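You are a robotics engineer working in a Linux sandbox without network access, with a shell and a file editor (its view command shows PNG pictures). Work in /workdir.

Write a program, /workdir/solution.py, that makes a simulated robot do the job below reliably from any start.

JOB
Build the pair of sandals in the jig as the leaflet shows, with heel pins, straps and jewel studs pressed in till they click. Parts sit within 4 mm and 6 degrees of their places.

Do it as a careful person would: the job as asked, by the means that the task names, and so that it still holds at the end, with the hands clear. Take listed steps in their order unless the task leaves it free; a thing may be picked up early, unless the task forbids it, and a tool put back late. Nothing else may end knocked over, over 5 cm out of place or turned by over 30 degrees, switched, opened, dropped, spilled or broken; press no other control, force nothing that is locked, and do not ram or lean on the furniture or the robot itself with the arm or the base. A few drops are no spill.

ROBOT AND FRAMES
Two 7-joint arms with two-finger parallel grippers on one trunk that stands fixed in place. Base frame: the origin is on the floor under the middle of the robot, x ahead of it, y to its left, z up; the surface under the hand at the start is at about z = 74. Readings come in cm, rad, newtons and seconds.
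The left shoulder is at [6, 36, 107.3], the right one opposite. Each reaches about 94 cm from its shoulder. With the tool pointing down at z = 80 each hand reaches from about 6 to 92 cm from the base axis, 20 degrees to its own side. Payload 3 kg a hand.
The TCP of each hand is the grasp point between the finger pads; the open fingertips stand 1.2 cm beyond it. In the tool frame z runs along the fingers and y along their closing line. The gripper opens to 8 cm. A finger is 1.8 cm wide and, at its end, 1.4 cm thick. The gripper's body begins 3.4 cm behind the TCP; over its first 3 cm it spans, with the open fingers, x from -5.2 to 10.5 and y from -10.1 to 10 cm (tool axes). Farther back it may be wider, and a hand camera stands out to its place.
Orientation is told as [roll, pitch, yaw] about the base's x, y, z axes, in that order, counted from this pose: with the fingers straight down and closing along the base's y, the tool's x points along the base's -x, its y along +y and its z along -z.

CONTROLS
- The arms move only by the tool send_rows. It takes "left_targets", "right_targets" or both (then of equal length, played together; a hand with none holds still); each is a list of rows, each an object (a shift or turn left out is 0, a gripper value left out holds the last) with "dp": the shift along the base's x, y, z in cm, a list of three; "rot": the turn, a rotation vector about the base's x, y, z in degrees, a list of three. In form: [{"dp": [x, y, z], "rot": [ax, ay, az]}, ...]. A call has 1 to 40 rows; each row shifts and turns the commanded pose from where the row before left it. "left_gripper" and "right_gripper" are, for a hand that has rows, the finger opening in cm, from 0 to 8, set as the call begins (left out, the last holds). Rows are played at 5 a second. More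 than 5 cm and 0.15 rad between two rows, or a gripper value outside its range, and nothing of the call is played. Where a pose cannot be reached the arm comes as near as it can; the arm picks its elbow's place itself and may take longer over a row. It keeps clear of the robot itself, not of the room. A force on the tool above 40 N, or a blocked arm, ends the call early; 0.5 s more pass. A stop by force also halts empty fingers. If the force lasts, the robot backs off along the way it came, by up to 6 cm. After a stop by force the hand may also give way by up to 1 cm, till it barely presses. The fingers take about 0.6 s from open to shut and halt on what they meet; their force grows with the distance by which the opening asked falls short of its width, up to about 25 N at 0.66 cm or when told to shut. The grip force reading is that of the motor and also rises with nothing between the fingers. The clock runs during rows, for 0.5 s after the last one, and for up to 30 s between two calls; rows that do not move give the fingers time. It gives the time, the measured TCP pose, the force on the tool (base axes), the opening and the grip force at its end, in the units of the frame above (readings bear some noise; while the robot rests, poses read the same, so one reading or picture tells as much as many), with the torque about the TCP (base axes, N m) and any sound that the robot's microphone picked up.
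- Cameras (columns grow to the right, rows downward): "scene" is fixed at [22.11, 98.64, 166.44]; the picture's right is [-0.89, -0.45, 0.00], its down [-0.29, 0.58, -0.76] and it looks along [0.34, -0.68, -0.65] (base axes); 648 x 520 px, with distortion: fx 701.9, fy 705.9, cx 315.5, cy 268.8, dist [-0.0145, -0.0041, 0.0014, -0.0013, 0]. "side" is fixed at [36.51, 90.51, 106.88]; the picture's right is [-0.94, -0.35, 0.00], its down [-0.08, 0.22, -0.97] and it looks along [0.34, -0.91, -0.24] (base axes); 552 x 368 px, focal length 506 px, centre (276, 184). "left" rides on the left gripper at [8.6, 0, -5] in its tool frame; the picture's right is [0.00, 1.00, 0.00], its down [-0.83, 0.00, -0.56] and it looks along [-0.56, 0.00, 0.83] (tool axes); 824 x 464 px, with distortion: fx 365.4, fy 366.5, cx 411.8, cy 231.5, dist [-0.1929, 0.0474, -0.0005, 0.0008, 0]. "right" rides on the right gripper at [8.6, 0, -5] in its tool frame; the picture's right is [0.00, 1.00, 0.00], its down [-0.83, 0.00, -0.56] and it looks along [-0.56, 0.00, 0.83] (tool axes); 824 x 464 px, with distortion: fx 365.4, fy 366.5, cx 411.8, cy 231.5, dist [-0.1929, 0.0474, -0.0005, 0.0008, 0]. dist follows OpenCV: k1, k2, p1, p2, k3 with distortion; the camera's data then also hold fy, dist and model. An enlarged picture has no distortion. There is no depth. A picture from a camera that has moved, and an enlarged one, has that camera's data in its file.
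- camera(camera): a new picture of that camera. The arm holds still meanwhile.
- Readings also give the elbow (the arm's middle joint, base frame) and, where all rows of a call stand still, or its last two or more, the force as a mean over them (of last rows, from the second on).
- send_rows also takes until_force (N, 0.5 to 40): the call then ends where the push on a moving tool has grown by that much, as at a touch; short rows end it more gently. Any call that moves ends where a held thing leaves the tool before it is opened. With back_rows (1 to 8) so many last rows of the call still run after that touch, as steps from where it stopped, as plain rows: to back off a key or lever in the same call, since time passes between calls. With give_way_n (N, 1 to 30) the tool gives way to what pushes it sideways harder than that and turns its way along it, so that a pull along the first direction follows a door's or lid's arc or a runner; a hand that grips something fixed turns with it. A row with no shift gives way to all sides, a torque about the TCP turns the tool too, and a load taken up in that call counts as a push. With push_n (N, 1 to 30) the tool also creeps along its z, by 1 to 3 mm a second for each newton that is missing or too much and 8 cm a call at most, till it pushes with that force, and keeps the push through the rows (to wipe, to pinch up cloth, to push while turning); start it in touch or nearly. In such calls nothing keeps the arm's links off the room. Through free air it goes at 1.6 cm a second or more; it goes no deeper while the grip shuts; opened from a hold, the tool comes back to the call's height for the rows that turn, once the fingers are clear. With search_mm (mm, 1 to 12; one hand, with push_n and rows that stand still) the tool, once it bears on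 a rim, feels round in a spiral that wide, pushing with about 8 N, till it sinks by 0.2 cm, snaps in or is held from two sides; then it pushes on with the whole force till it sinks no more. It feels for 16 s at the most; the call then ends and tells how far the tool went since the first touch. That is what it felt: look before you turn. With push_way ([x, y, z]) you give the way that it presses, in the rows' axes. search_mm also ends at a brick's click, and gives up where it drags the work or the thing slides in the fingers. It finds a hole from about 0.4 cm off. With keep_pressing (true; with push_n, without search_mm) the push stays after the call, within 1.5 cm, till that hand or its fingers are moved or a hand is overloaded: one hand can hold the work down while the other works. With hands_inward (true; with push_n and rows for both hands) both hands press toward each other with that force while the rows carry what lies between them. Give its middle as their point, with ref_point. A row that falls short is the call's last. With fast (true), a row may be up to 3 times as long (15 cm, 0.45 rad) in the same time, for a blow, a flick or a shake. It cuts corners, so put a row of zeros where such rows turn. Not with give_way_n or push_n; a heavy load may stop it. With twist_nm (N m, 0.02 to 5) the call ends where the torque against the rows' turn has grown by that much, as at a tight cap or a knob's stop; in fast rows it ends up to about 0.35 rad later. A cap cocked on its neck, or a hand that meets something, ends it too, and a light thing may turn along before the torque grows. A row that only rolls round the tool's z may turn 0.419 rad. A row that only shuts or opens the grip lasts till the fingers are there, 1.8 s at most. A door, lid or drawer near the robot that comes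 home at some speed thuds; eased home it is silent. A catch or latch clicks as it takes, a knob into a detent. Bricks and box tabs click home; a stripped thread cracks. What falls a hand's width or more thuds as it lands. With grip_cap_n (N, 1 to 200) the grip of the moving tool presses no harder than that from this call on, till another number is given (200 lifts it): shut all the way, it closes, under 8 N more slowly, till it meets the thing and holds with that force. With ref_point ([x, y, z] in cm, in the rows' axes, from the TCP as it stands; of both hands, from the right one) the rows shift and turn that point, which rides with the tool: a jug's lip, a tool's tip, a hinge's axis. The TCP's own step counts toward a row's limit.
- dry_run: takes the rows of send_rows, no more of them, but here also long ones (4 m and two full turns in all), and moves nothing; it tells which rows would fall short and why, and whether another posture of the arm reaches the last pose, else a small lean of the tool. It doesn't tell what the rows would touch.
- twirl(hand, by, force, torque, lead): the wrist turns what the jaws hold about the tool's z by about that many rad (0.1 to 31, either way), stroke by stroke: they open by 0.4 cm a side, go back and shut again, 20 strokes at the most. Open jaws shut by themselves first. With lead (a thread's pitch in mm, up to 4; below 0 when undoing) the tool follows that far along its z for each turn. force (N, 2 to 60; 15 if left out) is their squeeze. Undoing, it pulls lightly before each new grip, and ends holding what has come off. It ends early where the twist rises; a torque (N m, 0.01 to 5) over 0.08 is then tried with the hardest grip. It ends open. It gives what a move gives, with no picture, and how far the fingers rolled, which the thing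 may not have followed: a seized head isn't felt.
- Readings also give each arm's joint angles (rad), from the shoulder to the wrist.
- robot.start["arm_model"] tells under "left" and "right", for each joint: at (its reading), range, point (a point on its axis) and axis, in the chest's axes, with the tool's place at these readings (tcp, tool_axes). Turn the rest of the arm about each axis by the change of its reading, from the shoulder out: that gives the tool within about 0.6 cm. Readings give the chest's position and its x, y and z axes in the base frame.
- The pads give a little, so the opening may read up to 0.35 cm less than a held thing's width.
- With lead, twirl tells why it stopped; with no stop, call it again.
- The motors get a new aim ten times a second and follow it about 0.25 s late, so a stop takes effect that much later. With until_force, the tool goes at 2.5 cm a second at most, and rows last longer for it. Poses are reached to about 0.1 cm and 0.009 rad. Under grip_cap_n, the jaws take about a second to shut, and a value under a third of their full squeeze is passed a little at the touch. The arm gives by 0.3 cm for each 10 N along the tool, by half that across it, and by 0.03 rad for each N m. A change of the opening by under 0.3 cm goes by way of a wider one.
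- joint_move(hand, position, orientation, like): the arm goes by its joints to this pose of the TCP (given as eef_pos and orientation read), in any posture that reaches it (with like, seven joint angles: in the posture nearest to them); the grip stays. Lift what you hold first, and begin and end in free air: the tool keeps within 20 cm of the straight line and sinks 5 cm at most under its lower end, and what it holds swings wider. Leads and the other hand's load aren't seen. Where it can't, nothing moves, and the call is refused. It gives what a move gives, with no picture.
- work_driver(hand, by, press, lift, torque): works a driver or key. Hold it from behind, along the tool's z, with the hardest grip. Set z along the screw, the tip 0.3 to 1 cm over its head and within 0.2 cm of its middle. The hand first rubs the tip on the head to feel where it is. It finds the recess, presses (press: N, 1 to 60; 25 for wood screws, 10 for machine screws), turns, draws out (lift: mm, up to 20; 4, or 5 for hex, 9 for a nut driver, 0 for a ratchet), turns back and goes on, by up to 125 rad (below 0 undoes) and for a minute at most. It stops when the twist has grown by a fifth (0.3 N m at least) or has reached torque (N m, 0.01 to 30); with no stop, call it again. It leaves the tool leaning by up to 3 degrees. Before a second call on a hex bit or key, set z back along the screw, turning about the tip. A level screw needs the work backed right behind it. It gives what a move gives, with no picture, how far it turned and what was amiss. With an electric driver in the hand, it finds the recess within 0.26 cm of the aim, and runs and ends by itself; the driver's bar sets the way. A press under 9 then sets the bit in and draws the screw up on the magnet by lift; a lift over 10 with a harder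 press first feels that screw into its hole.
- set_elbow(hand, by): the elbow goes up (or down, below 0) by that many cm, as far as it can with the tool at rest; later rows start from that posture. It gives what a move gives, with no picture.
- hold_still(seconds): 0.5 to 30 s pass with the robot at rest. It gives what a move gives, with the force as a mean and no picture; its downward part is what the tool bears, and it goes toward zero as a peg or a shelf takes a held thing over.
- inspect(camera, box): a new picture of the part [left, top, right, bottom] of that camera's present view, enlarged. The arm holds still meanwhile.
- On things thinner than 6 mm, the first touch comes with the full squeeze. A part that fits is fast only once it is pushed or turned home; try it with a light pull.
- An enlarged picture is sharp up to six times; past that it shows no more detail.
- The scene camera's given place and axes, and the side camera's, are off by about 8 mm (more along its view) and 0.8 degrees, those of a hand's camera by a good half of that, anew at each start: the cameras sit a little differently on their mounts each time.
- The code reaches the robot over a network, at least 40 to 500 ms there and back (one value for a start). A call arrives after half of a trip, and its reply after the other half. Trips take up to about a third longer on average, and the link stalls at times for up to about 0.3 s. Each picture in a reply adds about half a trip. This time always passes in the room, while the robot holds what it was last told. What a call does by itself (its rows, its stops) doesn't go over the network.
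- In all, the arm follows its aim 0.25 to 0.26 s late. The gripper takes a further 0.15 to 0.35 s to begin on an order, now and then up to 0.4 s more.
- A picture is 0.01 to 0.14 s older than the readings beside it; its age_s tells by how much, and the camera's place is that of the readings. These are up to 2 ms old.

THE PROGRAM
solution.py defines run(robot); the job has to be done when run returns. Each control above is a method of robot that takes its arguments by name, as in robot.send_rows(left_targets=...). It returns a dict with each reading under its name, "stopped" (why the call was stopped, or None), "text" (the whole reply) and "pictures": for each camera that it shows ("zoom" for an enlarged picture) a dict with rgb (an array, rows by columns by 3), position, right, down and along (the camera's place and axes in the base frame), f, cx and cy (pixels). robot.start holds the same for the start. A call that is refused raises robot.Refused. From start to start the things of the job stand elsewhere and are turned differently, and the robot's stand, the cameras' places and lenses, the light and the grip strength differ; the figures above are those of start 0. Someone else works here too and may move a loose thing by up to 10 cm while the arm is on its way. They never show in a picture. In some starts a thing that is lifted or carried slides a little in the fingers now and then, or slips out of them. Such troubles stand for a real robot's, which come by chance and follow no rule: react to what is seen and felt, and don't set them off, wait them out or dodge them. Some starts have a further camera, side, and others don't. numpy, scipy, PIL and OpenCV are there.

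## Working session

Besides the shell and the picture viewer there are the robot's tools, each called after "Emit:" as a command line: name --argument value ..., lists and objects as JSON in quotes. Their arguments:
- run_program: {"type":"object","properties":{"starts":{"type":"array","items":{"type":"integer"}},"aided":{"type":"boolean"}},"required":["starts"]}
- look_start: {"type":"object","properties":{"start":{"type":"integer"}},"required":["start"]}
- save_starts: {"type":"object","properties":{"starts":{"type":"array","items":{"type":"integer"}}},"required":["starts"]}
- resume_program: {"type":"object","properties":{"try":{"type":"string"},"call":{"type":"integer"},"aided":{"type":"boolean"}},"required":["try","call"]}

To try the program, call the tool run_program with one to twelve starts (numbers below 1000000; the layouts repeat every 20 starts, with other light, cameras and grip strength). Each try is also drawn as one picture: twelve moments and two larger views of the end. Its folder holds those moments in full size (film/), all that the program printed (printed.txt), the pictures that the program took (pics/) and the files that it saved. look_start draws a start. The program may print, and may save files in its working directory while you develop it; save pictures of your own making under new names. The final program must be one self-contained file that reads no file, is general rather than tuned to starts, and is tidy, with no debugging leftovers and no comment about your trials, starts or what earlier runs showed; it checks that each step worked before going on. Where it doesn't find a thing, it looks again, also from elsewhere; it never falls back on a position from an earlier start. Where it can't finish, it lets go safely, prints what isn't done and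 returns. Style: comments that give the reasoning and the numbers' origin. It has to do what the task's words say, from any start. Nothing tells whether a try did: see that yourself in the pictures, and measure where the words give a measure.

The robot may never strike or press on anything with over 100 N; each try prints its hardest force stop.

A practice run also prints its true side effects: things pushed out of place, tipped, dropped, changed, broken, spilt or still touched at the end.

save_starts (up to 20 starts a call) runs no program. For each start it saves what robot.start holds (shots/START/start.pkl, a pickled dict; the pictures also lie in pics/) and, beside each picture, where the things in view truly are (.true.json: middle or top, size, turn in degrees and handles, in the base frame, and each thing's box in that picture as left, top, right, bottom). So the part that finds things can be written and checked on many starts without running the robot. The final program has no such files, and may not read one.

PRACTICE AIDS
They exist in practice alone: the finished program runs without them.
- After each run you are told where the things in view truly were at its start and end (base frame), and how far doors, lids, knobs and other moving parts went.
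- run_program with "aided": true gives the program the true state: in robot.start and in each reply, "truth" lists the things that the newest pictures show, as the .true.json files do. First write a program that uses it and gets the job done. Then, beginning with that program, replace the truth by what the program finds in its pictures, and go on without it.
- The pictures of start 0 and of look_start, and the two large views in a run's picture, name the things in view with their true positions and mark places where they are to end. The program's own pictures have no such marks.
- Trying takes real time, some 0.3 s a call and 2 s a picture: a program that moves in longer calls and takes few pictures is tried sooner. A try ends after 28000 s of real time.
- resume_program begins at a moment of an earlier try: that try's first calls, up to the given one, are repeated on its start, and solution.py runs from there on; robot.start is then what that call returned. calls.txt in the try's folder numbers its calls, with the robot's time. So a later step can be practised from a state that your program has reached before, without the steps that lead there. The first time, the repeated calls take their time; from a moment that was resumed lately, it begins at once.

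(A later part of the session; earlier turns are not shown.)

```bash
cd /workdir && cat src/h_work.py src/i_job.py
```

```text
# ---------------------------------------------------------------- handling a part

JIG_SHAPE = Shape(JIG + STEEL, step=0.15)
TOUCH = 5       # N; well over the force reading's noise of about 1 N, and too little to do harm
HOVER = 1.6     # cm between a part and its support while the two are measured


class Shifted(Trouble):
    def __init__(self, seat):
        super().__init__(f"the {seat} doesn't lie as it did")
        self.seat = seat


class Worker(Cell):
    """Picks parts up, passes them on, lays them aside, seats them and presses them home."""

    def __init__(self, robot):
        super().__init__(robot)
        self.seats = []
        for step, side in itertools.product(STEPS, HANDS):
            self.seats.append(Seat(step, side, self.seats))

    def table_holds(self, part, grips, ground, arm, among=None, lifts=(0, 0.1, 0.25)):
        """For each grip, the best way for an arm to lay a part on the table; what it then takes to seat it counts too."""
        usual, result = grips_of(part.name), {}
        seats = [seat.usual_holds(self.bench.bare, self.arms) for seat in self.seats if seat.name == part.name and not seat.part]
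        numbers = np.unique([number for puts in seats for _, number in puts]).astype(int)
        for cost, at in table_spots(part, ground, arm.hand):
            holds = grips.holds(at, ground, [arm], lifts, among)
            picks = usual.holds(at, ground, self.arms, among=numbers) if holds and len(numbers) else {}
            onward = min([plan.cost for puts in seats for plan in usual.plans(picks, puts)] + [7])
            for key, hold in holds.items():
                total = hold.cost + cost + 0.6 * onward
                if key not in result or total < result[key].cost:
                    result[key] = hold._replace(cost=total)
        return result

    def pick(self, part, hold):
        arm = hold.arm
        self.go(arm, shifted(hold.tool @ pose(-RUN_IN * Z), 3 * Z), hold.opening)
        tool = self.confirm(part, arm) @ hold.tool
        self.close_on(part, hold, tool)
        if arm.follow([shifted(arm.tool(), 2.2 * Z)], 0.5, until_force=15) and arm.tool()[2, 3] < tool[2, 3] + 1.5:
            self.let_go(arm, hold.opening)
            raise Trouble(f"the {part.name} is caught on something")
        view = arm.look(apply(arm.tool() @ arm.load.at, part.shape.hull))
        if self.measure_load(arm, [view], inverse(hold.square) @ hold.grip) < 0.35:
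            arm.feel(tool, TOUCH)
            self.let_go(arm, hold.opening)
            raise Trouble(f"the {part.name} isn't in the hand as it should be")

    def confirm(self, part, arm):
        """Checks from just above it that a part still lies as it did; returns the small shift in its reading."""
        view = arm.look(apply(part.at, part.shape.hull))
        blockers = self.bench.blockers(self.resting(part), part.centre())
        _, score, visible = fit(part.shape, part.at, [view], NARROWING[2:], slack(0.08, 1.5), blockers)
        reading = self.bench.read_again(part, part.views[:3] + [view])
        new = twin(part.shape, reading.at, part.at)
        if (score < 0.45 and visible > 0.2) or apart(part.shape, part.at, new) > 0.4:
            raise Trouble(f"the {part.name} doesn't lie as it did")
        change, part.at = new @ inverse(part.at), new
        return change

    def close_on(self, part, hold, tool):
        """Brings the open fingers round a part and shuts them. They may touch what it lies on."""
        arm = hold.arm
        arm.move([tool @ pose(-RUN_IN * Z)], 1.5)
        if arm.feel(tool, TOUCH):
            short = max(apply(inverse(arm.tool()), tool[:3, 3])[2], 0)
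            tool = tool @ pose(-(short + 0.03) * Z)
            x, y, z = apply(inverse(tool), part.points()).T
            between = (np.abs(x) < 0.9) & (np.abs(y) < hold.width / 2 + 0.3)
            if short > 0.4 or not (between & (z < FINGERTIP - 0.2)).any():       # less than that slips out
                self.rise(arm, RUN_IN - short)
                raise Trouble(f"the hand met something on its way to the {part.name}")
        arm.settle(tool)
        arm.follow([], opening=0, rest=3)
        skew = angle(hold.grip[:3, 1], hold.square[:3, 1])        # a skewed part gets narrower if it turns square
        if not hold.width - 0.45 - skew / 25 < arm.read("opening") < hold.width + 0.3 + skew / 100:
            arm.follow([], opening=max(hold.opening, arm.read("opening") + 0.5), rest=3)
            self.rise(arm, RUN_IN)
            raise Trouble(f"the fingers didn't close on the {part.name} as they should")
        arm.load = Load(part, inverse(arm.tool()) @ part.at, arm.read("opening") + 0.1)

    def let_go(self, arm, opening):
        """Opens the fingers and takes them away; the part stays where the hand had it."""
        part = arm.load.part
        part.at, part.checks, arm.load = arm.tool() @ arm.load.at, 0, None
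        part.doubt()
        arm.follow([], opening=max(opening, arm.read("opening") + 0.5), rest=3)
        self.rise(arm, RUN_IN)

    def measure_load(self, arm, views, square=pose()):
        """Finds how a part really sits in the hand, and tells how much of its outline bears that out.

        If it isn't as expected it has turned square to the pads, slid along them or turned about the closing line.
        """
        part, tool = arm.load.part, arm.tool()
        blockers = self.bench.blockers(self.resting(), tool[:3, 3]) + [a.triangles() for a in self.arms]
        starts = [pose()] + [blend(pose(), square, 0.5), square] * (not np.allclose(square, pose()))
        slips = [pose(rotation=turn(Y, degrees)) for degrees in (7, -7, 15, -15, 30, -30)]
        slips += [pose(shift) for shift in (0.8 * Z, 0.8 * X, -0.8 * X, -0.8 * Z)]
        known, best = slack((0.4, 0.15, 0.4), (4, 10, 4), tool[:3, :3]), None
        for number, slip in enumerate(starts + slips, 1):
            found = fit(part.shape, tool @ slip @ arm.load.at, views, NARROWING[1:], known, blockers, tool[:3, 3])
            if best is None or found[1] > best[1] + 0.05:
                best = found
            if best[1] > SEEN and number >= len(starts):
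                break
        if best[1] > 0.35:
            part.at = twin(part.shape, best[0], tool @ arm.load.at)
            arm.load = arm.load._replace(at=inverse(tool) @ part.at)
        return best[1]

    def lay_down(self, arm):
        """Lowers the held part till it touches the bare table, or till the fingers all but do, and lets go."""
        part, ground = arm.load.part, self.ground()
        grips = grips_of(part.name).only(arm.load)
        holds = self.table_holds(part, grips, ground, arm, lifts=(0, 0.1, 0.25, 0.5, 1, 2))
        if holds:
            tool = min(holds.values(), key=lambda hold: hold.cost).tool
        else:       # no stance suits the way it is held, so it goes down as it hangs
            spots = [(x, y * SIDE[arm.hand], 0) for x, y in STRIP]
            tools = np.array([pose(spot, arm.tool()[:3, :3]) for spot in spots])
            points = placed(tools, apply(arm.load.at, part.shape.points))
            tool = tools[(ground.at(points, SPARE).max(axis=1) + (points[..., 0].min(axis=1) < TABLE_EDGE + 2)).argmin()]
        opening, points = min(arm.load.width + 2 * GAP, 8), apply(tool @ arm.load.at, part.shape.points)
        tool = shifted(tool, -Z * min((points[:, 2] - ground.at(points, 0)).min(), headroom(ground, tool[None], opening)[0]))
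        self.go(arm, shifted(tool, 2 * Z))
        arm.feel(tool, 3)
        self.let_go(arm, opening)
        level = settled(part.name, part.at, self.ground(part))
        part.at, part.laid = part.at if level is None else level, part.laid + 1

    def pass_on(self, plan):
        """One hand holds the part out, and the other takes it."""
        giver, taker, part = plan.pick.arm, plan.put.arm, plan.pick.arm.load.part
        self.park(taker)
        self.go(giver, twin(part.shape, plan.meeting, plan.meeting @ plan.pick.grip @ giver.load.at) @ inverse(giver.load.at))
        take = plan.meeting @ plan.put.grip
        self.approach(taker, take @ pose(-6 * Z), plan.put.opening)
        try:
            hull = apply(giver.tool() @ giver.load.at, part.shape.hull)
            if self.measure_load(giver, [arm.look(hull) for arm in self.arms]) < 0.4:
                raise Trouble(f"the {part.name} isn't in the hand as it should be")
            self.close_on(part, plan.put, twin(part.shape, part.at, plan.meeting) @ plan.put.grip)
        except Trouble:
            taker.move([take @ pose(-14 * Z)], 2)
            raise
        giver.load = None
        giver.follow([], opening=plan.pick.width + 2 * GAP, rest=3)
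        giver.move([giver.tool() @ pose(-3 * Z)], 1)
        giver.move([giver.tool() @ pose(-9 * Z)])
        self.park(giver)
        if self.measure_load(taker, [taker.look(apply(part.at, part.shape.hull))]) < 0.35:
            raise Trouble(f"the {part.name} isn't in the hand as it should be")

    def approach(self, arm, goal, opening):
        """Goes to a pose close to the other hand, the last stretch along the fingers."""
        path = arm.route(goal @ pose(-9 * Z), self.ground(), self.other(arm).tool())
        if not path:
            raise Trouble(f"there is no clear way for the {arm.hand} hand")
        arm.move(path + [goal], opening=opening)

    def aim(self, seat, hold, height):
        """The tool's pose that has the held part so high over its seat."""
        load = hold.arm.load
        return shifted(twin(load.part.shape, seat.pose(), hold.tool @ load.at), height * Z) @ inverse(load.at)

    def least_height(self, seat, hold):
        """How near to its seat the hand can bring a part, as it now holds it, and still open."""
        tool, load = self.aim(seat, hold, 0), hold.arm.load
        room = min(headroom(self.ground(), tool[None], opening)[0] for opening in (load.width, hold.opening))
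        if -room > seat.step.lifts[-1] + 0.16:
            raise Trouble(f"the fingers would be in the way of the {load.part.name}")
        return max(seat.step.lifts[0], -room - 0.04)

    def surroundings(self, seat):
        """The support's edges within 5 cm of a seat."""
        edges = apply(seat.support.part.at, seat.support.part.shape.edge) if seat.support else JIG_SHAPE.edge
        return edges[np.linalg.norm(edges - seat.nominal[:3, 3], axis=1) < 5]

    def watch(self, arm, seat, part):
        """Has the other hand's camera look at a part and its seat, crosswise to this hand's own camera."""
        wanted = np.r_[apply(part.at, part.shape.edge[::1 + len(part.shape.edge) // 300]), self.surroundings(seat)[::2] + 0.05 * Z]
        blockers = self.bench.blockers(self.resting(part), part.centre()) + [arm.triangles()]
        self.take_vantage(self.other(arm), wanted, blockers, [(arm.tool() @ CAMERA)[:3, 3]], (32, 40), (45, 57, 68), (1, 1, 0))

    def measure_both(self, seat, arm):
        """Measures a part and its support in the same two pictures, so that the cameras' errors cancel."""
        part, support = arm.load.part, seat.support.part if seat.support else None
        part.at = arm.tool() @ arm.load.at
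        focus = np.r_[apply(part.at, part.shape.hull), self.surroundings(seat)]
        views = [a.look(focus, 0.7) for a in self.arms]
        if self.measure_load(arm, views) < 0.4:
            raise Trouble(f"the {part.name} isn't in the hand as it should be")
        blockers = self.bench.blockers(self.resting(support), seat.nominal[:3, 3]) + [a.triangles() for a in self.arms]
        blockers.append(part.triangles())
        if support:
            at, score, _ = fit(support.shape, support.at, views, NARROWING[2:], slack(0.12, (0.3, 0.3, 1.5)), blockers,
                               seat.nominal[:3, 3])
            if score < 0.35:
                raise Shifted(seat.support)
            support.at = at
        else:
            seat.jig = fit(JIG_SHAPE, pose(), views, NARROWING[3:], slack(0.06, 0.05), blockers[1:], seat.nominal[:3, 3])[0]
        return views

    def insert(self, seat, hold):
        """Lines the held part up over its seat and lowers it in.

        Once it is in its holes it is never drawn back: it would lift what it sticks in.
        """
        arm, part, step = hold.arm, hold.arm.load.part, seat.step
        self.least_height(seat, hold)
        self.go(arm, self.aim(seat, hold, step.entry + HOVER))
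        part.at = arm.tool() @ arm.load.at
        self.watch(arm, seat, part)
        stuck = None
        for _ in range(5):
            try:
                self.measure_both(seat, arm)
            except Shifted:
                if stuck is not None:       # the support has come up with it
                    arm.feel(stuck, TOUCH)
                    self.let_go(arm, hold.opening)
                raise
            above, ready = (self.aim(seat, hold, step.entry + height) for height in (HOVER, 0.3))
            if arm.misses(above) > 0.5:
                arm.move([above], 1)
                continue
            lift = self.least_height(seat, hold)
            arm.move([ready], 0.8)
            arm.settle(ready)
            for force in (TOUCH, 15):
                arm.follow([self.aim(seat, hold, lift - 0.04)], max(0.12, step.entry / 20), until_force=force)
                height = (arm.tool() @ arm.load.at - seat.pose())[2, 3]
                entered = height < max(lift + 0.2, step.entry - step.guide)
                if not entered or height < lift + 0.5:
                    break
            if entered:
                return self.let_go(arm, hold.opening)
            stuck = arm.tool()
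            arm.move([above], 0.6)
        raise Trouble(f"the {part.name} won't go in")

    def inspect_seat(self, seat, part):
        """Reads a part in its seat anew, as both cameras see it."""
        views = [arm.look(apply(part.at, part.shape.hull), 1.5) for arm in self.arms]
        blockers = self.bench.blockers(self.resting(part), part.centre()) + [arm.triangles() for arm in self.arms]
        place = twin(part.shape, seat.pose(), part.at)
        at, score, _ = max((fit(part.shape, start, views, NARROWING[1:], slack(0.3, 3), blockers)
                            for start in (place, blend(place, part.at, 0.5), part.at)), key=lambda found: found[1])
        if score < 0.45:
            raise Trouble(f"the {part.name} isn't in its place")
        part.at, part.views = twin(part.shape, at, place), views

    def press(self, arm, seat, part, forces):
        """Presses on a part with the shut fingers, harder by steps till it clicks."""
        crown = part.shape.skin[np.hypot(*part.shape.skin[:, :2].T) < 0.6, 2].max()
        top, ground = apply(part.at, crown * Z), self.ground(part)
        home = np.r_[top[:2], seat.nominal[2, 3] + crown + FINGERTIP]
        tools = np.array([pose(home, turn(Z, heading) @ TOOL_DOWN) for heading in range(-165, 181, 15)])
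        joints, strain = arm.solve(tools, ground)
        cost = strain + 0.3 * np.abs(joints - arm.read("joint angles")).max(axis=1)
        cost += 10 * (headroom(ground, tools, 0, 0.3) < 0.1) + 10 * (hands_gap(tools, self.other(arm).tool()) < 2)
        tool = tools[cost.argmin()]
        above = shifted(tool, Z * (part.points()[:, 2].max() + FINGERTIP + 0.7 - home[2]))
        self.go(arm, shifted(above, 1.5 * Z), 0)
        arm.move([above], 1)
        arm.follow([shifted(tool, -0.3 * Z)], 0.2, until_force=TOUCH)
        for force in forces:
            arm.follow([], rest=10, push_n=force)
        arm.move([shifted(arm.tool(), 4.5 * Z)], 1.5)
        arm.follow([], opening=8, rest=2)
        self.watch(arm, seat, part)


# ---------------------------------------------------------------- the order of the work

def on_jig(part):
    """Whether a part lies on the jig, or so near that it would be in the way of the fingers."""
    x, y, _ = part.points().T
    return ((x > -5) & (x < 22) & (np.abs(y) < 11)).any()


class Job(Worker):
    """Fills the seats in the leaflet's order, and makes good what goes wrong on the way."""

    def begin(self):
        views = self.survey()
        self.calibrate(views)
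        self.take_stock(views, *AREA)

    def work(self):
        """Makes one move after another; after a setback it first finds out how things stand."""
        setbacks = 0
        while setbacks < 20:
            try:
                self.put_right()
                seat = next((seat for seat in self.seats if not seat.part), None)
                if seat is None:
                    return
                self.advance(seat)
            except (Trouble, self.link.robot.Refused) as trouble:
                print("Setback:", trouble)
                setbacks += 1
                self.take_note(trouble)

    def take_note(self, trouble):
        """What falls may knock the top part off a stack, and what has shifted takes along what lies on it."""
        if isinstance(trouble, Dropped):
            self.bench.parts.remove(trouble.arm.load.part)
            self.lost.append(trouble.arm.tool()[:3, 3])
            trouble.arm.load = None
            for side in HANDS:
                self.reopen([seat for seat in self.seats if seat.side == side and seat.part][-1:])
        if isinstance(trouble, Shifted):
            self.reopen([seat for seat in self.seats[self.seats.index(trouble.seat):] if seat.side == trouble.seat.side])

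    def reopen(self, seats):
        """Has the parts in these seats looked at again, unless a pin holds them together."""
        for seat in seats:
            if seat.part and not any(s.part and s.side == seat.side and s.name == "pin" for s in self.seats):
                seat.part.fitted, seat.part.checks = False, 0
                seat.part.doubt()
                seat.part = None

    def put_right(self):
        """Frees the hands, looks at whatever may no longer be where it was, and finishes what stands in a seat."""
        for arm in sorted(self.arms, key=lambda arm: bool(arm.load)):
            self.lay_down(arm) if arm.load else self.rise(arm)
        self.examine_unclear()
        self.find_lost()
        for seat, part in itertools.product(self.seats, self.loose()):
            if seat.is_next() and not part.fitted and seat.takes(part) and part.checks < (5 if seat.name in SNAPS else 2):
                self.finish(seat, part, self.arms[HANDS.index(seat.side)])

    def advance(self, seat):
        """One move toward filling a seat."""
        parts = [part for part in self.loose() if part.name == seat.name]
        if not parts:
            self.bench.phantoms.clear()
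            self.take_stock(self.survey(), *AREA)
            if seat.name not in [part.name for part in self.loose()]:
                raise Trouble(f"no {seat.name} is to be seen")
            return
        part = max(parts, key=lambda p: 100 * on_jig(p) + SIDE[seat.side] * p.centre()[1])
        in_the_way = [other for other in self.loose() if other is not part and on_jig(other)]
        if in_the_way:
            self.move_part(max(in_the_way, key=lambda p: p.points()[:, 2].max()))
        else:
            self.move_part(part, seat)

    def move_part(self, part, seat=None, waiting=()):
        """Takes a part to its seat, or aside if there is none; or first takes away a part that is in its way."""
        if not part.examined and part.name in ("shank", "stud"):     # the overview shows too little of them
            return self.examine(part)
        neighbours = sorted((p for p in self.loose() if p is not part and p not in waiting),
                            key=lambda p: cKDTree(p.points()).query(part.points()[::5])[0].min())[:4]
        for other in neighbours:
            points = part.points()
            if (BARE_TABLE.bearing([other]).at(points, 0) > points[:, 2] + 0.5).mean() > 0.02:
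                return self.move_part(other, None, (*waiting, part))
        for skewed in (False, True):
            for plan, goal in self.plans(part, seat, skewed)[:5]:
                if self.within_reach(plan):
                    return self.carry_out(part, plan, goal)
            for without in [[other] for other in neighbours] + [neighbours]:
                if without and self.plans(part, seat, skewed, without):
                    return self.move_part(without[0], None, (*waiting, part))
        raise Trouble(f"the hands can't get at the {part.name}")

    def plans(self, part, seat, skewed, without=()):
        """The ways to move a part, best first, each with the seat at which it ends, if it does.

        How a part will sit in a skewed grip isn't known beforehand, so with one it is only laid aside.
        """
        grips, ground = grips_of(part.name, skewed), self.ground(part, *without)
        picks = grips.holds(part.at, ground, self.arms)
        for key, hold in picks.items():
            repeats = sum(np.abs(hold.grip - grip).max() < 0.5 for grip in part.failures)
            picks[key] = hold._replace(cost=hold.cost + 0.7 * repeats)
        plans, puts = [], {}
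        if seat and not skewed:
            puts = grips.holds(seat.pose(), ground, self.arms, seat.step.lifts, upright=3)
            plans = [(plan.cost, plan, seat) for plan in grips.plans(picks, puts)]
            if not puts:
                return []
        if min([plan[0] for plan in plans], default=np.inf) > 4:
            for arm in self.arms:
                among = np.array([hold.number for hold in grips.cheapest(picks, arm, 50)], int)
                aside = self.table_holds(part, grips, self.ground(*without), arm, among) if len(among) else {}
                plans += [(plan.cost + 2 + 3 * part.laid, plan, None) for plan in grips.plans(picks, aside)]
                if puts and len(among):
                    plans += [(plan.cost + 2.5, plan, seat) for plan in grips.handovers(picks, puts, arm, self.other(arm), ground)]
        kept = []
        for _, plan, goal in sorted(plans, key=lambda plan: plan[0]):
            if all(plan.pick.arm is not k.pick.arm or np.linalg.norm(turn_between(plan.pick.tool, k.pick.tool)) > 0.2 for k, _ in kept):
                kept.append((plan, goal))
        return kept[:8]

    def within_reach(self, plan):
        """Asks the robot whether the arm can follow the whole way; its own choice of posture decides that."""
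        arm, ground = plan.pick.arm, self.ground()
        self.park(self.other(arm))
        end = plan.put.tool if plan.meeting is None else plan.meeting @ plan.pick.grip
        there, onward = (arm.any_route(goal, ground, self.other(arm).tool(), start)[0]
                         for start, goal in ((None, plan.pick.tool), (plan.pick.tool, end)))
        return bool(there and onward) and arm.can_follow(there + onward)

    def carry_out(self, part, plan, seat):
        part.failures.append(plan.pick.grip)
        try:
            self.pick(part, plan.pick)
        finally:
            part.doubt()
        if plan.meeting is not None:
            self.pass_on(plan)
        if seat:
            self.insert(seat, plan.put)
            self.inspect_seat(seat, part)
            self.finish(seat, part, plan.put.arm)
        else:
            self.lay_down(plan.put.arm)
        part.failures.pop()

    def finish(self, seat, part, arm):
        """Presses a part that stands in its seat home, if it is one that clicks or isn't quite down, and checks it."""
        part.checks += 1
        part.doubt()
        if not seat.takes(part):
            raise Trouble(f"the {part.name} lies beside its place")
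        if seat.name in SNAPS or seat.error(part)[1] > 0.15:
            self.press(arm, seat, part, (12, 20, 30) if seat.name in SNAPS else (8,))
            self.inspect_seat(seat, part)
        beside, above = seat.error(part)
        if beside > 0.35 or above > 0.2:
            raise Trouble(f"the {part.name} isn't down in its place")
        seat.part, part.fitted = part, True
        print("Done:", seat)


def run(robot):
    job = Job(robot)
    job.begin()
    job.work()
    for arm in job.arms:
        job.park(arm)
```

```bash
cd /workdir && cat src/d_search.py
```

```text
# ---------------------------------------------------------------- finding loose parts

HUES = ("black", "beige", "grey", "brown", "blue", "gold", "edge")
SEEN = 0.6      # the least score at which a part counts as seen; wrong readings score about 0.2 to 0.5
CLEAR = 0.76    # from this score on, no look-alike is to be feared
NARROWING = (0.8, 0.5, 0.3, 0.2, 0.12, 0.08)        # cm to each side of an edge in which a fit looks for it


class Ground:
    """Height of the highest thing at each spot of the table, in cells of 0.1 cm."""

    CELL, CORNER, SIZE = 0.1, np.array([-36.0, -72.0]), (920, 1440)

    def __init__(self, solids):
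        self.heights, self.widened = np.zeros(self.SIZE, np.float32), {}
        layers = []
        for solid in solids:
            count = 1 if np.allclose(solid[0, :, :2], solid[-1, :, :2], atol=0.3) else 100
            rings = np.linspace(solid[0], solid[-1], count + 1)
            layers += [(upper[0, 2], lower) for lower, upper in zip(rings, rings[1:])]
        for height, outline in sorted(layers, key=lambda layer: layer[0]):
            cv2.fillConvexPoly(self.heights, self.cells(outline)[:, ::-1].astype(np.int32), float(height))

    def bearing(self, parts):
        """This ground with parts lying on it."""
        other = copy.copy(self)
        other.heights, other.widened = self.heights.copy(), {}
        for part in parts:
            cloud = apply(part.at, part.shape.cloud)
            np.maximum.at(other.heights, tuple(self.cells(cloud).T), np.float32(cloud[:, 2]))
        return other

    def cells(self, points):
        return np.clip(((points[..., :2] - self.CORNER) / self.CELL + 0.5).astype(int), 0, np.array(self.SIZE) - 1)

    def at(self, points, within):
        """The greatest height within so many cm of each point, or the least if within is negative."""
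        size = 2 * round(abs(within) / self.CELL) + 1
        if (within > 0, size) not in self.widened:
            disc = cv2.getStructuringElement(cv2.MORPH_ELLIPSE if size < 16 else cv2.MORPH_RECT, (size, size))
            self.widened[within > 0, size] = (cv2.dilate if within > 0 else cv2.erode)(self.heights, disc)
        cells = self.cells(points)
        return self.widened[within > 0, size][cells[..., 0], cells[..., 1]]


def spins(shape, degrees=15):
    """The turns about its own axis after which a part is the same."""
    return [pose(rotation=turn(Z, spin)) for spin in np.arange(0, 360, max(360 / shape.symmetry, degrees))]


def twin(shape, at, like):
    """Of the poses in which a part looks the same, the one nearest to another pose."""
    if shape.symmetry == ROUND:
        return pose(at[:3, 3], align(like[:3, 2], at[:3, 2]) @ like[:3, :3])
    return max((at @ spin for spin in spins(shape)), key=lambda other: np.sum(other[:3, :3] * like[:3, :3]))


def stable(shape, down):
    """A part rests with this way down if tipping it 7 degrees to any side lifts its middle."""
    corners = shape.hull - shape.middle
    tipped = unit(down + 0.12 * ring(circle(0, 0, 1, 8), 0) @ align(Z, down).T)
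    return (corners @ tipped.T).max(axis=0).min() > (corners @ down).max()


def stances(shape):
    """The ways in which a part can rest, as rotations from upright. Upright, as in a rack, comes first."""
    corners, downs = shape.hull - shape.middle, [-Z]
    for down in sorted(ConvexHull(corners).equations[:, :3], key=lambda d: (corners @ d).max()):
        if stable(shape, down):
            if shape.symmetry == ROUND:
                down = np.array([np.hypot(*down[:2]), 0, down[2]])
            twins = [down, down * [-1, -1, 1]][:shape.symmetry]
            if min(angle(other, downs).min() for other in twins) > (12 if shape.radius > 5 else 30):
                downs.append(down)
    return [align(down, -Z) for down in downs]


class Template:
    """What the colour volume should hold round a part in one stance, measured from its anchor.

    Mostly the faces that look upward count: the steep ones of a shiny part mirror the bench. A fringe
    beside the part has to lack its colour, so that it doesn't match inside something larger. Polished
    steel may take on any colour, so there the upper edges count as much, and one of them is the anchor.
    """

    def __init__(self, shape, stance, count):
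        skin = shape.skin @ stance.T
        hues = np.array([HUES.index(c) for c in shape.colours])[shape.skin_solid]
        up = (shape.skin_normal @ stance.T)[:, 2]
        weight = np.cumsum(np.maximum(up + 0.25, 0) ** 2)
        inner = np.searchsorted(weight, (np.arange(count) + 0.5) / count * weight[-1])
        around = (skin[inner][:, None] + ring(circle(0, 0, 0.9, 6), 0)).reshape(-1, 3)
        outer = np.nonzero(cKDTree(skin[:, :2]).query(around[:, :2])[0] > 0.55)[0]
        outer = outer[np.linspace(0, len(outer) - 1, count // 2).astype(int)]
        points, self.hues = np.r_[skin[inner], around[outer]], np.r_[hues[inner], hues[inner[outer // 6]]]
        self.weights = np.float32([1 / count] * count + [-1 / count] * len(outer))
        self.hue = np.bincount(hues[inner]).argmax()
        if shape.polished:
            upper = shape.edge[shape.sharp & (np.maximum(shape.normal1 @ stance[2], shape.normal2 @ stance[2]) > 0.5)]
            upper = upper[np.linspace(0, len(upper) - 1, count).astype(int)] @ stance.T
            self.hue = HUES.index("edge")
            points, self.hues = np.r_[points, upper], np.r_[self.hues, [self.hue] * count]
            self.hues[count:count + len(outer)] = self.hue
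            self.weights = np.r_[self.weights * np.repeat([0.3, 1], [count, len(outer)]), [0.7 / count] * count]
        own = points[(self.hues == self.hue) & (self.weights > 0)]
        anchor = own[np.linalg.norm(own - own.mean(axis=0), axis=1).argmin()]
        self.points, self.height, self.part = points - anchor, anchor[2] - skin[:, 2].min(), pose(-anchor, stance)


STANCES = {name: stances(shape) for name, shape in SHAPES.items()}
PROPPED = {"shank": [turn(Y, degrees) for degrees in (-32, 14, 28, 180, 142)]}      # it often leans on a rack
TEMPLATES = {name: [(Template(shape, s, 36), Template(shape, s, 140)) for s in STANCES[name] + PROPPED.get(name, [])]
             for name, shape in SHAPES.items()}


class Volume:
    """For each colour and each spot over the table: 1 if all views show that colour there, -1 if all
    show bare bench. Another part's colour counts as 0, for that part may only stand in front, and so
    does whatever the bench or a known part accounts for."""

    CELL, SPARE = 0.35, 12      # spare layers below and above keep a template's points inside

    def __init__(self, views, low, high, bench, known):
        self.low = np.array([low[0], low[1], -self.SPARE * self.CELL])
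        rows, columns = np.ceil((np.array(high) - low) / self.CELL).astype(int)
        heights = np.arange(0, 8.5, self.CELL)
        total = np.zeros((2, len(heights), rows, columns, 4), np.float32)
        for view in views:
            votes, tops = self.votes(view, bench, known)
            halves = [np.ascontiguousarray(half) for half in np.split(votes, 2, axis=2)]
            lens = np.array([[view.f, 0, view.cx], [0, view.f, view.cy], [0, 0, 3]]) / 3 @ view.pose[:3, :3].T
            for layer, height in enumerate(heights):
                plane = lens @ np.c_[Y * self.CELL, X * self.CELL, np.r_[low, height] - view.pose[:3, 3]]
                for sums, half in zip(total, halves):
                    sums[layer] += cv2.warpPerspective(cv2.copyTo(half, np.uint8(tops < height + 0.5)), plane,
                                                       (columns, rows), flags=cv2.WARP_INVERSE_MAP | cv2.INTER_LINEAR)
        total = np.concatenate(np.moveaxis(total, -1, 1))
        self.values = np.zeros((len(HUES), len(heights) + 2 * self.SPARE, rows, columns), np.float32)
        self.values[:, :self.SPARE - 1] = -1
        self.values[:, self.SPARE:-self.SPARE] = total[:-1] / np.maximum(total[-1], 1.5 * 255)
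        # Edges are thin, so they get a halo by which a rough guess can find them.
        self.values[-1] = (self.values[-1] + ndimage.maximum_filter(self.values[-1], (5, 3, 3))) / 2
        self.strides = np.array([columns, 1, rows * columns])

    def votes(self, view, bench, known):
        """For every third pixel the colours' chances and its worth, and the height of the fixed thing there."""
        scale = 0.8 * view.f / view.pose[2, 3]
        margin = int(0.5 * scale) + 3
        if view.votes is None:
            depths, clutter = view.depths(bench.triangles), view.depths(mesh(bench.clutter))
            rays = view.rays(np.moveaxis(np.indices(depths.shape)[::-1], 0, -1) * 3)
            tops = view.pose[2, 3] + rays[..., 2] / (rays @ view.pose[:3, 2]) * depths
            # A far view is coarse, and the leaflets' drawings have every colour of the kit.
            plain = ~ndimage.binary_dilation((clutter <= depths) & (clutter < 500), iterations=2)
            worth = np.clip(-30 * rays[..., 2] / view.pose[2, 3], 0, 1.2) * (rays[..., 2] < -0.2) * plain * view.valid[::3, ::3]
            bare = np.float32(view.coat(("green", "jig", "wood")))
            steps = view.steps(scale, self.CELL) * 510 - 255
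            steps[view.cover(list(BENCH.corners[np.unique(BENCH.ends[BENCH.sharp], axis=0)]) + MARKINGS, margin) & (steps > -40)] = -40
            coats = [view.coat((hue,)) - bare for hue in HUES[:-1]] + [steps, np.full_like(bare, 255)]
            view.votes = np.float32(np.stack([cv2.blur(c, (3, 3))[::3, ::3] * worth for c in coats], axis=-1)), tops
        votes = view.votes[0].copy()
        for part in known:
            cover = view.cover([apply(part.at, part.shape.hull)], margin)[::3, ::3]
            for hue in map(HUES.index, part.shape.paint + ("edge",)):
                votes[cover, hue] = np.minimum(votes[cover, hue], -0.15 * votes[cover, -1])
        return votes, view.votes[1]

    def cells(self, offsets):
        return np.rint(offsets / self.CELL).astype(np.int32) @ self.strides

    def match(self, template, cells):
        return self.values.take(cells + template.hues * self.values[0].size, mode="clip") @ template.weights

    def seeds(self, hue, spacing):
        """The spot that has a colour most clearly, out of each small block that has it at all."""
        layer, row, column = np.nonzero(self.values[hue] > 0.25)
        spots = (np.c_[row, column, layer] * self.CELL + self.low)[np.argsort(-self.values[hue, layer, row, column])]
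        return spots[np.unique(np.floor(spots / spacing) @ [1, 1e3, 1e6], return_index=True)[1]]

    def guesses(self, name, ground, most):
        """Likely poses of a part: every turn of every stance at every spot of its colour, then refined."""
        shape, rough = SHAPES[name], []
        for number, (coarse, fine) in enumerate(TEMPLATES[name]):
            spots = self.seeds(coarse.hue, 1.05 if shape.radius > 8 else 0.7)
            lowest, give = spots[:, 2] - coarse.height, 0.5 + 0.2 * shape.radius
            spots = spots[(lowest > -give) & (lowest < ground.at(spots, min(shape.radius, 6)) + give) & (ground.at(spots, 0) < 11)]
            span = 360 / shape.symmetry if abs(coarse.part[2, 2]) > 0.99 else 360
            turns = Rotation.from_rotvec(np.outer(np.arange(0, span, min(30, 60 / shape.radius)), Z), degrees=True).as_matrix()
            cells = self.cells(spots - self.low)[:, None]
            scores = np.array([self.match(coarse, cells + self.cells(coarse.points @ t.T)) for t in turns])
            best = [np.unravel_index(flat, scores.shape) for flat in np.argsort(-scores.ravel())[:300]]
            rough += [(scores[t, s], pose(spots[s], turns[t]) @ fine.part, number) for t, s in best if scores[t, s] > 0.1]
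        refined = [(*self.refine(shape, TEMPLATES[name][number][1], at), number)
                   for _, at, number in varied(shape, rough, 1.2, 3 * most)]
        return [at for score, at, _ in varied(shape, refined, 0.6, most) if score > 0.2]

    def refine(self, shape, template, at):
        """Climbs to the best match nearby: tries small moves at random and follows the best tenth."""
        at, random = at @ inverse(template.part), np.random.default_rng(0)
        for size in (1, 1, 0.8, 0.6, 0.45, 0.3):
            steps = random.normal(size=(90, 6)) * size * np.r_[0.3, 0.3, 0.3, [min(0.2, 0.9 / shape.radius)] * 3]
            turns = Rotation.from_rotvec(steps[:, 3:]).as_matrix() @ at[:3, :3]
            points = template.points @ turns.transpose(0, 2, 1) + (at[:3, 3] + steps[:, :3])[:, None]
            scores = self.match(template, self.cells(points - self.low))
            best = np.argsort(-scores)[:8]
            at = twisted(at, steps[best].mean(axis=0), at[:3, 3])
        return scores[best].mean(), at @ template.part


def apart(shape, a, b):
    """How far a part's ends lie apart in two poses (b may be many); turns that look alike don't count."""
    ends = np.c_[shape.centre + np.r_[np.eye(3), -np.eye(3)] * shape.radius * 0.7, np.ones(6)].T
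    ends = ends[:, 2::3] if shape.symmetry == ROUND else ends
    twins = [ends, ends * [[-1], [-1], [1], [1]]][:shape.symmetry]
    return np.min([np.linalg.norm(a @ ends - b @ other, axis=-2).mean(axis=-1) for other in twins], axis=0)


def varied(shape, guesses, distance, most):
    """The best of these (score, pose, stance) that lie apart from one another.

    Some places and stances match more easily than others, so each counts less once it has had a turn.
    """
    if not guesses:
        return []
    scores, poses, numbers = (np.array(column) for column in zip(*guesses))
    middles, kept = (poses @ np.r_[shape.centre, 1])[:, :2], []
    while len(kept) < most and np.isfinite(scores.max()):
        best = scores.argmax()
        kept.append(guesses[best])
        near, alike = np.linalg.norm(middles - middles[best], axis=1) < 1 + shape.radius / 2, numbers == numbers[best]
        scores = np.where(apart(shape, poses[best], poses) > distance, scores - near * (0.05 + 0.06 * alike), -np.inf)
    return kept


def settled(name, at, ground):
    """The pose in which a part would rest on level ground, if it is within 25 degrees of one."""
    shape, down = SHAPES[name], -at[2, :3]
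    downs = np.array([-stance[2] @ spin[:3, :3].T for stance in STANCES[name] for spin in spins(shape, 5)])
    nearest = downs[angle(downs, down).argmin()]
    if angle(nearest, down) > 25:
        return None
    middle = apply(at, shape.centre)
    at = pose(middle, align(at[:3, :3] @ nearest, -Z)) @ shifted(at, -middle)
    points = apply(at, shape.points)
    return shifted(at, -Z * np.clip((points[:, 2] - ground.at(points, 0)).min(), -0.6, 0.6))


def painted(shape, at, views, blockers):
    """The share of a part's visible, upward faces that the views show in the part's own colours."""
    shown = weight = 0.0
    some = np.s_[::max(1, len(shape.skin) // 150)]
    normals = shape.skin_normal[some] @ at[:3, :3].T
    points = apply(at, shape.skin[some]) + 0.03 * normals
    for view in views:
        facing = dots(normals, unit(view.pose[:3, 3] - points))
        index = np.nonzero((facing > 0.2) & view.shows(points))[0]
        if len(index):
            index = index[~view.hides(points[index], np.concatenate([apply(at, shape.triangles), *blockers]))]
            worth = facing[index] * np.maximum(normals[index, 2] + 0.25, 0.1) ** 2
            shown += worth @ view.look_up(view.coat(shape.paint), view.project(points[index])) / 255
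            weight += worth.sum()
    return shown / max(weight, 1e-6)


def best_views(shape, at, views, blockers, most):
    """The views that show most of a part, and largest."""
    points = apply(at, shape.skin[::max(1, len(shape.skin) // 24)]) + 0.15 * Z
    worth = []
    for view in views:
        shown = points[view.shows(points)]
        clear = (~view.hides(shown, np.concatenate(blockers))).sum() / len(points) if len(shown) else 0
        worth.append(clear ** 2 * min(view.f / np.linalg.norm(points[0] - view.pose[:3, 3]), 40) * (clear > 0.3))
    return [views[i] for i in np.argsort(worth)[::-1][:most] if worth[i] > 0]


class Part:
    """One part of the kit where it was last seen, with the share of its outline that was found there."""

    def __init__(self, name, at, score=0, views=()):
        self.name, self.shape, self.at, self.score, self.views = name, SHAPES[name], at, score, list(views)
        self.fitted = self.examined = False
        self.laid = 0           # how often it has been laid aside
        self.checks = 0         # how often it has been checked in a seat since it was put there
        self.failures = []      # the grips that went wrong on it

    def doubt(self):
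        """It may have moved, so it is to be looked at again before it is handled."""
        self.score, self.examined = 0, False

    def adopt(self, reading):
        self.name, self.shape, self.at, self.score, self.views = reading.name, reading.shape, reading.at, reading.score, reading.views

    def points(self):
        return apply(self.at, self.shape.points)

    def triangles(self):
        return apply(self.at, self.shape.triangles)

    def centre(self):
        return apply(self.at, self.shape.centre)

    def overlaps(self, other):
        """Whether one of the two takes up room of the other, as two readings of one thing do."""
        if np.linalg.norm(self.centre() - other.centre()) > self.shape.radius + other.shape.radius:
            return False
        a, b = self.points(), other.points()
        return max((cKDTree(a).query(b)[0] < 0.3).mean(), (cKDTree(b).query(a)[0] < 0.3).mean()) > 0.17


def look_alikes(part, wanted):
    """Other readings of the same blob: the part turned end for end or over, and its sister part."""
    sisters = {"left": "right", "right": "left", "tall": "low", "low": "tall"}
    first, *rest = part.name.split()
    names = {part.name, " ".join([sisters.get(first, first)] + rest)}
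    slope = turn(Y, np.degrees(np.arctan(-np.polyfit(*part.shape.skin[:, ::2].T, 1)[0])) * (part.shape.radius > 5))
    half_turns = [np.eye(3)] + [turn(axis, 180) for axis in slope.T][:1 if part.shape.symmetry > 1 else 3]
    slides = (0, -1.2, 1.2) if part.shape.polished else (0,)        # its long, straight edges fit at any of these
    if part.shape.radius < 1.5:        # all but a ball, so any stance may be the true one
        return [(part.name, pose(part.centre(), turn(Z, heading) @ stance) @ pose(-part.shape.centre))
                for stance in STANCES[part.name] for heading in range(0, 360, 360 if abs(stance[2, 2]) > 0.99 else 60)]
    return [(name, part.at @ pose(part.shape.middle + slide * slope[:, 0], half) @ pose(-SHAPES[name].middle))
            for name in sorted(names & set(wanted)) for half in half_turns for slide in slides]


class Bench:
    """What is known of the work place, in the bench's frame."""

    def __init__(self):
        self.parts, self.phantoms = [], []      # phantoms: finds that a closer look didn't bear out
        self.put_up(leaflet(-25, 25))

    def put_up(self, stand):
        self.clutter = CLUTTER + [stand]
        self.triangles, self.bare = mesh(JIG + WOOD + self.clutter), Ground(JIG + STEEL + WOOD + self.clutter)
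        self.solid = Ground(JIG + BOARDS + RESTS + self.clutter)        # less the holders, whose holes a part may stand in

    def find_leaflet(self, views):
        """The leaflet behind the jig isn't fixed to the racks; till it is found it is taken to be wider."""
        shape = Shape([leaflet(-21, 21)], colours=["grey"], step=0.5)
        known = slack((0.7, 0.7, 0.01), (0.01, 0.01, 2))
        at, score, _ = max((fit(shape, pose((0, y, 0)), views, (0.8, 0.5, 0.3, 0.2, 0.12), known, [mesh(WOOD)])
                            for y in np.arange(-4.8, 5, 1.2)), key=lambda found: found[1])
        if score > 0.45:
            self.put_up(apply(at, leaflet(-21.4, 21.4)))

    def missing(self):
        return list((collections.Counter(KIT) - collections.Counter(part.name for part in self.parts)).elements())

    def others(self, *parts):
        return [p for p in self.parts if p not in parts]

    def blockers(self, parts, near):
        """Triangles of the fixed things, and of those parts that are close enough to hide this point."""
        return [self.triangles] + [p.triangles() for p in parts if np.linalg.norm(p.centre() - near) < p.shape.radius + 12]

    def judge(self, name, at, views, others, ground, tilt=15):
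        """Fits a guess to the pictures. It scores less if it has the wrong colour, floats or sinks in."""
        shape = SHAPES[name]
        blockers = self.blockers(others, apply(at, shape.centre))
        views = best_views(shape, at, views, blockers, 4)
        if len(views) < 2:
            return Part(name, at, 0, views)
        at, edges, visible = fit(shape, at, views, NARROWING, slack(0.6, (tilt, tilt, 15)), blockers)
        points = apply(at, shape.points)
        floats, sinks = (points[:, 2] - ground.at(points, 0.3)).min(), (self.solid.at(points, -0.5) - points[:, 2]).max()
        rests = np.interp(max(floats, sinks), [0.25, 1], [1, 0.5])
        colour = np.interp(painted(shape, at, views, blockers), [0.2, 0.55], [0.9 if shape.polished else 0.5, 1])
        return Part(name, at, edges * rests * colour * np.interp(visible, [0.2, 0.6], [0.6, 1]), views)

    def best_reading(self, find, readings, views, others, ground):
        """Tries other readings of a find; one that rests on level ground is the likelier."""
        scored = [(find.score, find)]
        for name, at in readings:
            level = settled(name, at, ground)
            tries = [(0.04, level, 0.3)] * (level is not None) + [(0, at, 15)] * bool(level is None or SHAPES[name].radius > 4)
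            for bonus, start, tilt in tries:
                part = self.judge(name, start, views, others, ground, tilt)
                scored.append((part.score + bonus, part))
        return max(scored, key=lambda reading: reading[0])[1]

    def read_again(self, part, views, thorough=False):
        """A new reading of a known part; a thorough one also weighs its look-alikes."""
        others = self.others(part)
        ground, names = self.bare.bearing(others), self.missing() + [part.name]
        find = self.judge(part.name, part.at, views, others, ground)
        readings = look_alikes(find, names) if thorough else [(find.name, find.at)]
        return self.best_reading(find, readings, views, others, ground)

    def search(self, views, low, high):
        """Adds the missing parts that lie between two corners, the clearest first, and returns the doubtful finds.

        What is found is taken out of the colour volume, so that fainter things stand out in the next pass.
        """
        def new(find):
            return find.name in self.missing() and not any(map(find.overlaps, self.parts)) and not any(
                p.name == find.name and apart(p.shape, p.at, find.at) < 1 for p in self.phantoms)

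        explained, finds = None, []
        for needed, most in ((CLEAR, 2), (0.68, 5), (SEEN, 12)):
            wanted = self.missing()
            if wanted and explained != len(self.parts):
                explained, volume = len(self.parts), Volume(views, low, high, self, self.parts)
                ground = self.bare.bearing(self.parts)
            finds = [self.judge(name, at, views, self.parts, ground) for name in sorted(set(wanted))
                     for at in volume.guesses(name, ground, most + wanted.count(name))]
            finds.sort(key=lambda p: -p.score)
            for find in finds:
                if find.score > needed - 0.22 and new(find):
                    best = self.best_reading(find, look_alikes(find, self.missing()), views, self.parts, ground)
                    if best.score > needed and new(best):
                        self.parts.append(best)
        return list(filter(new, finds))
```

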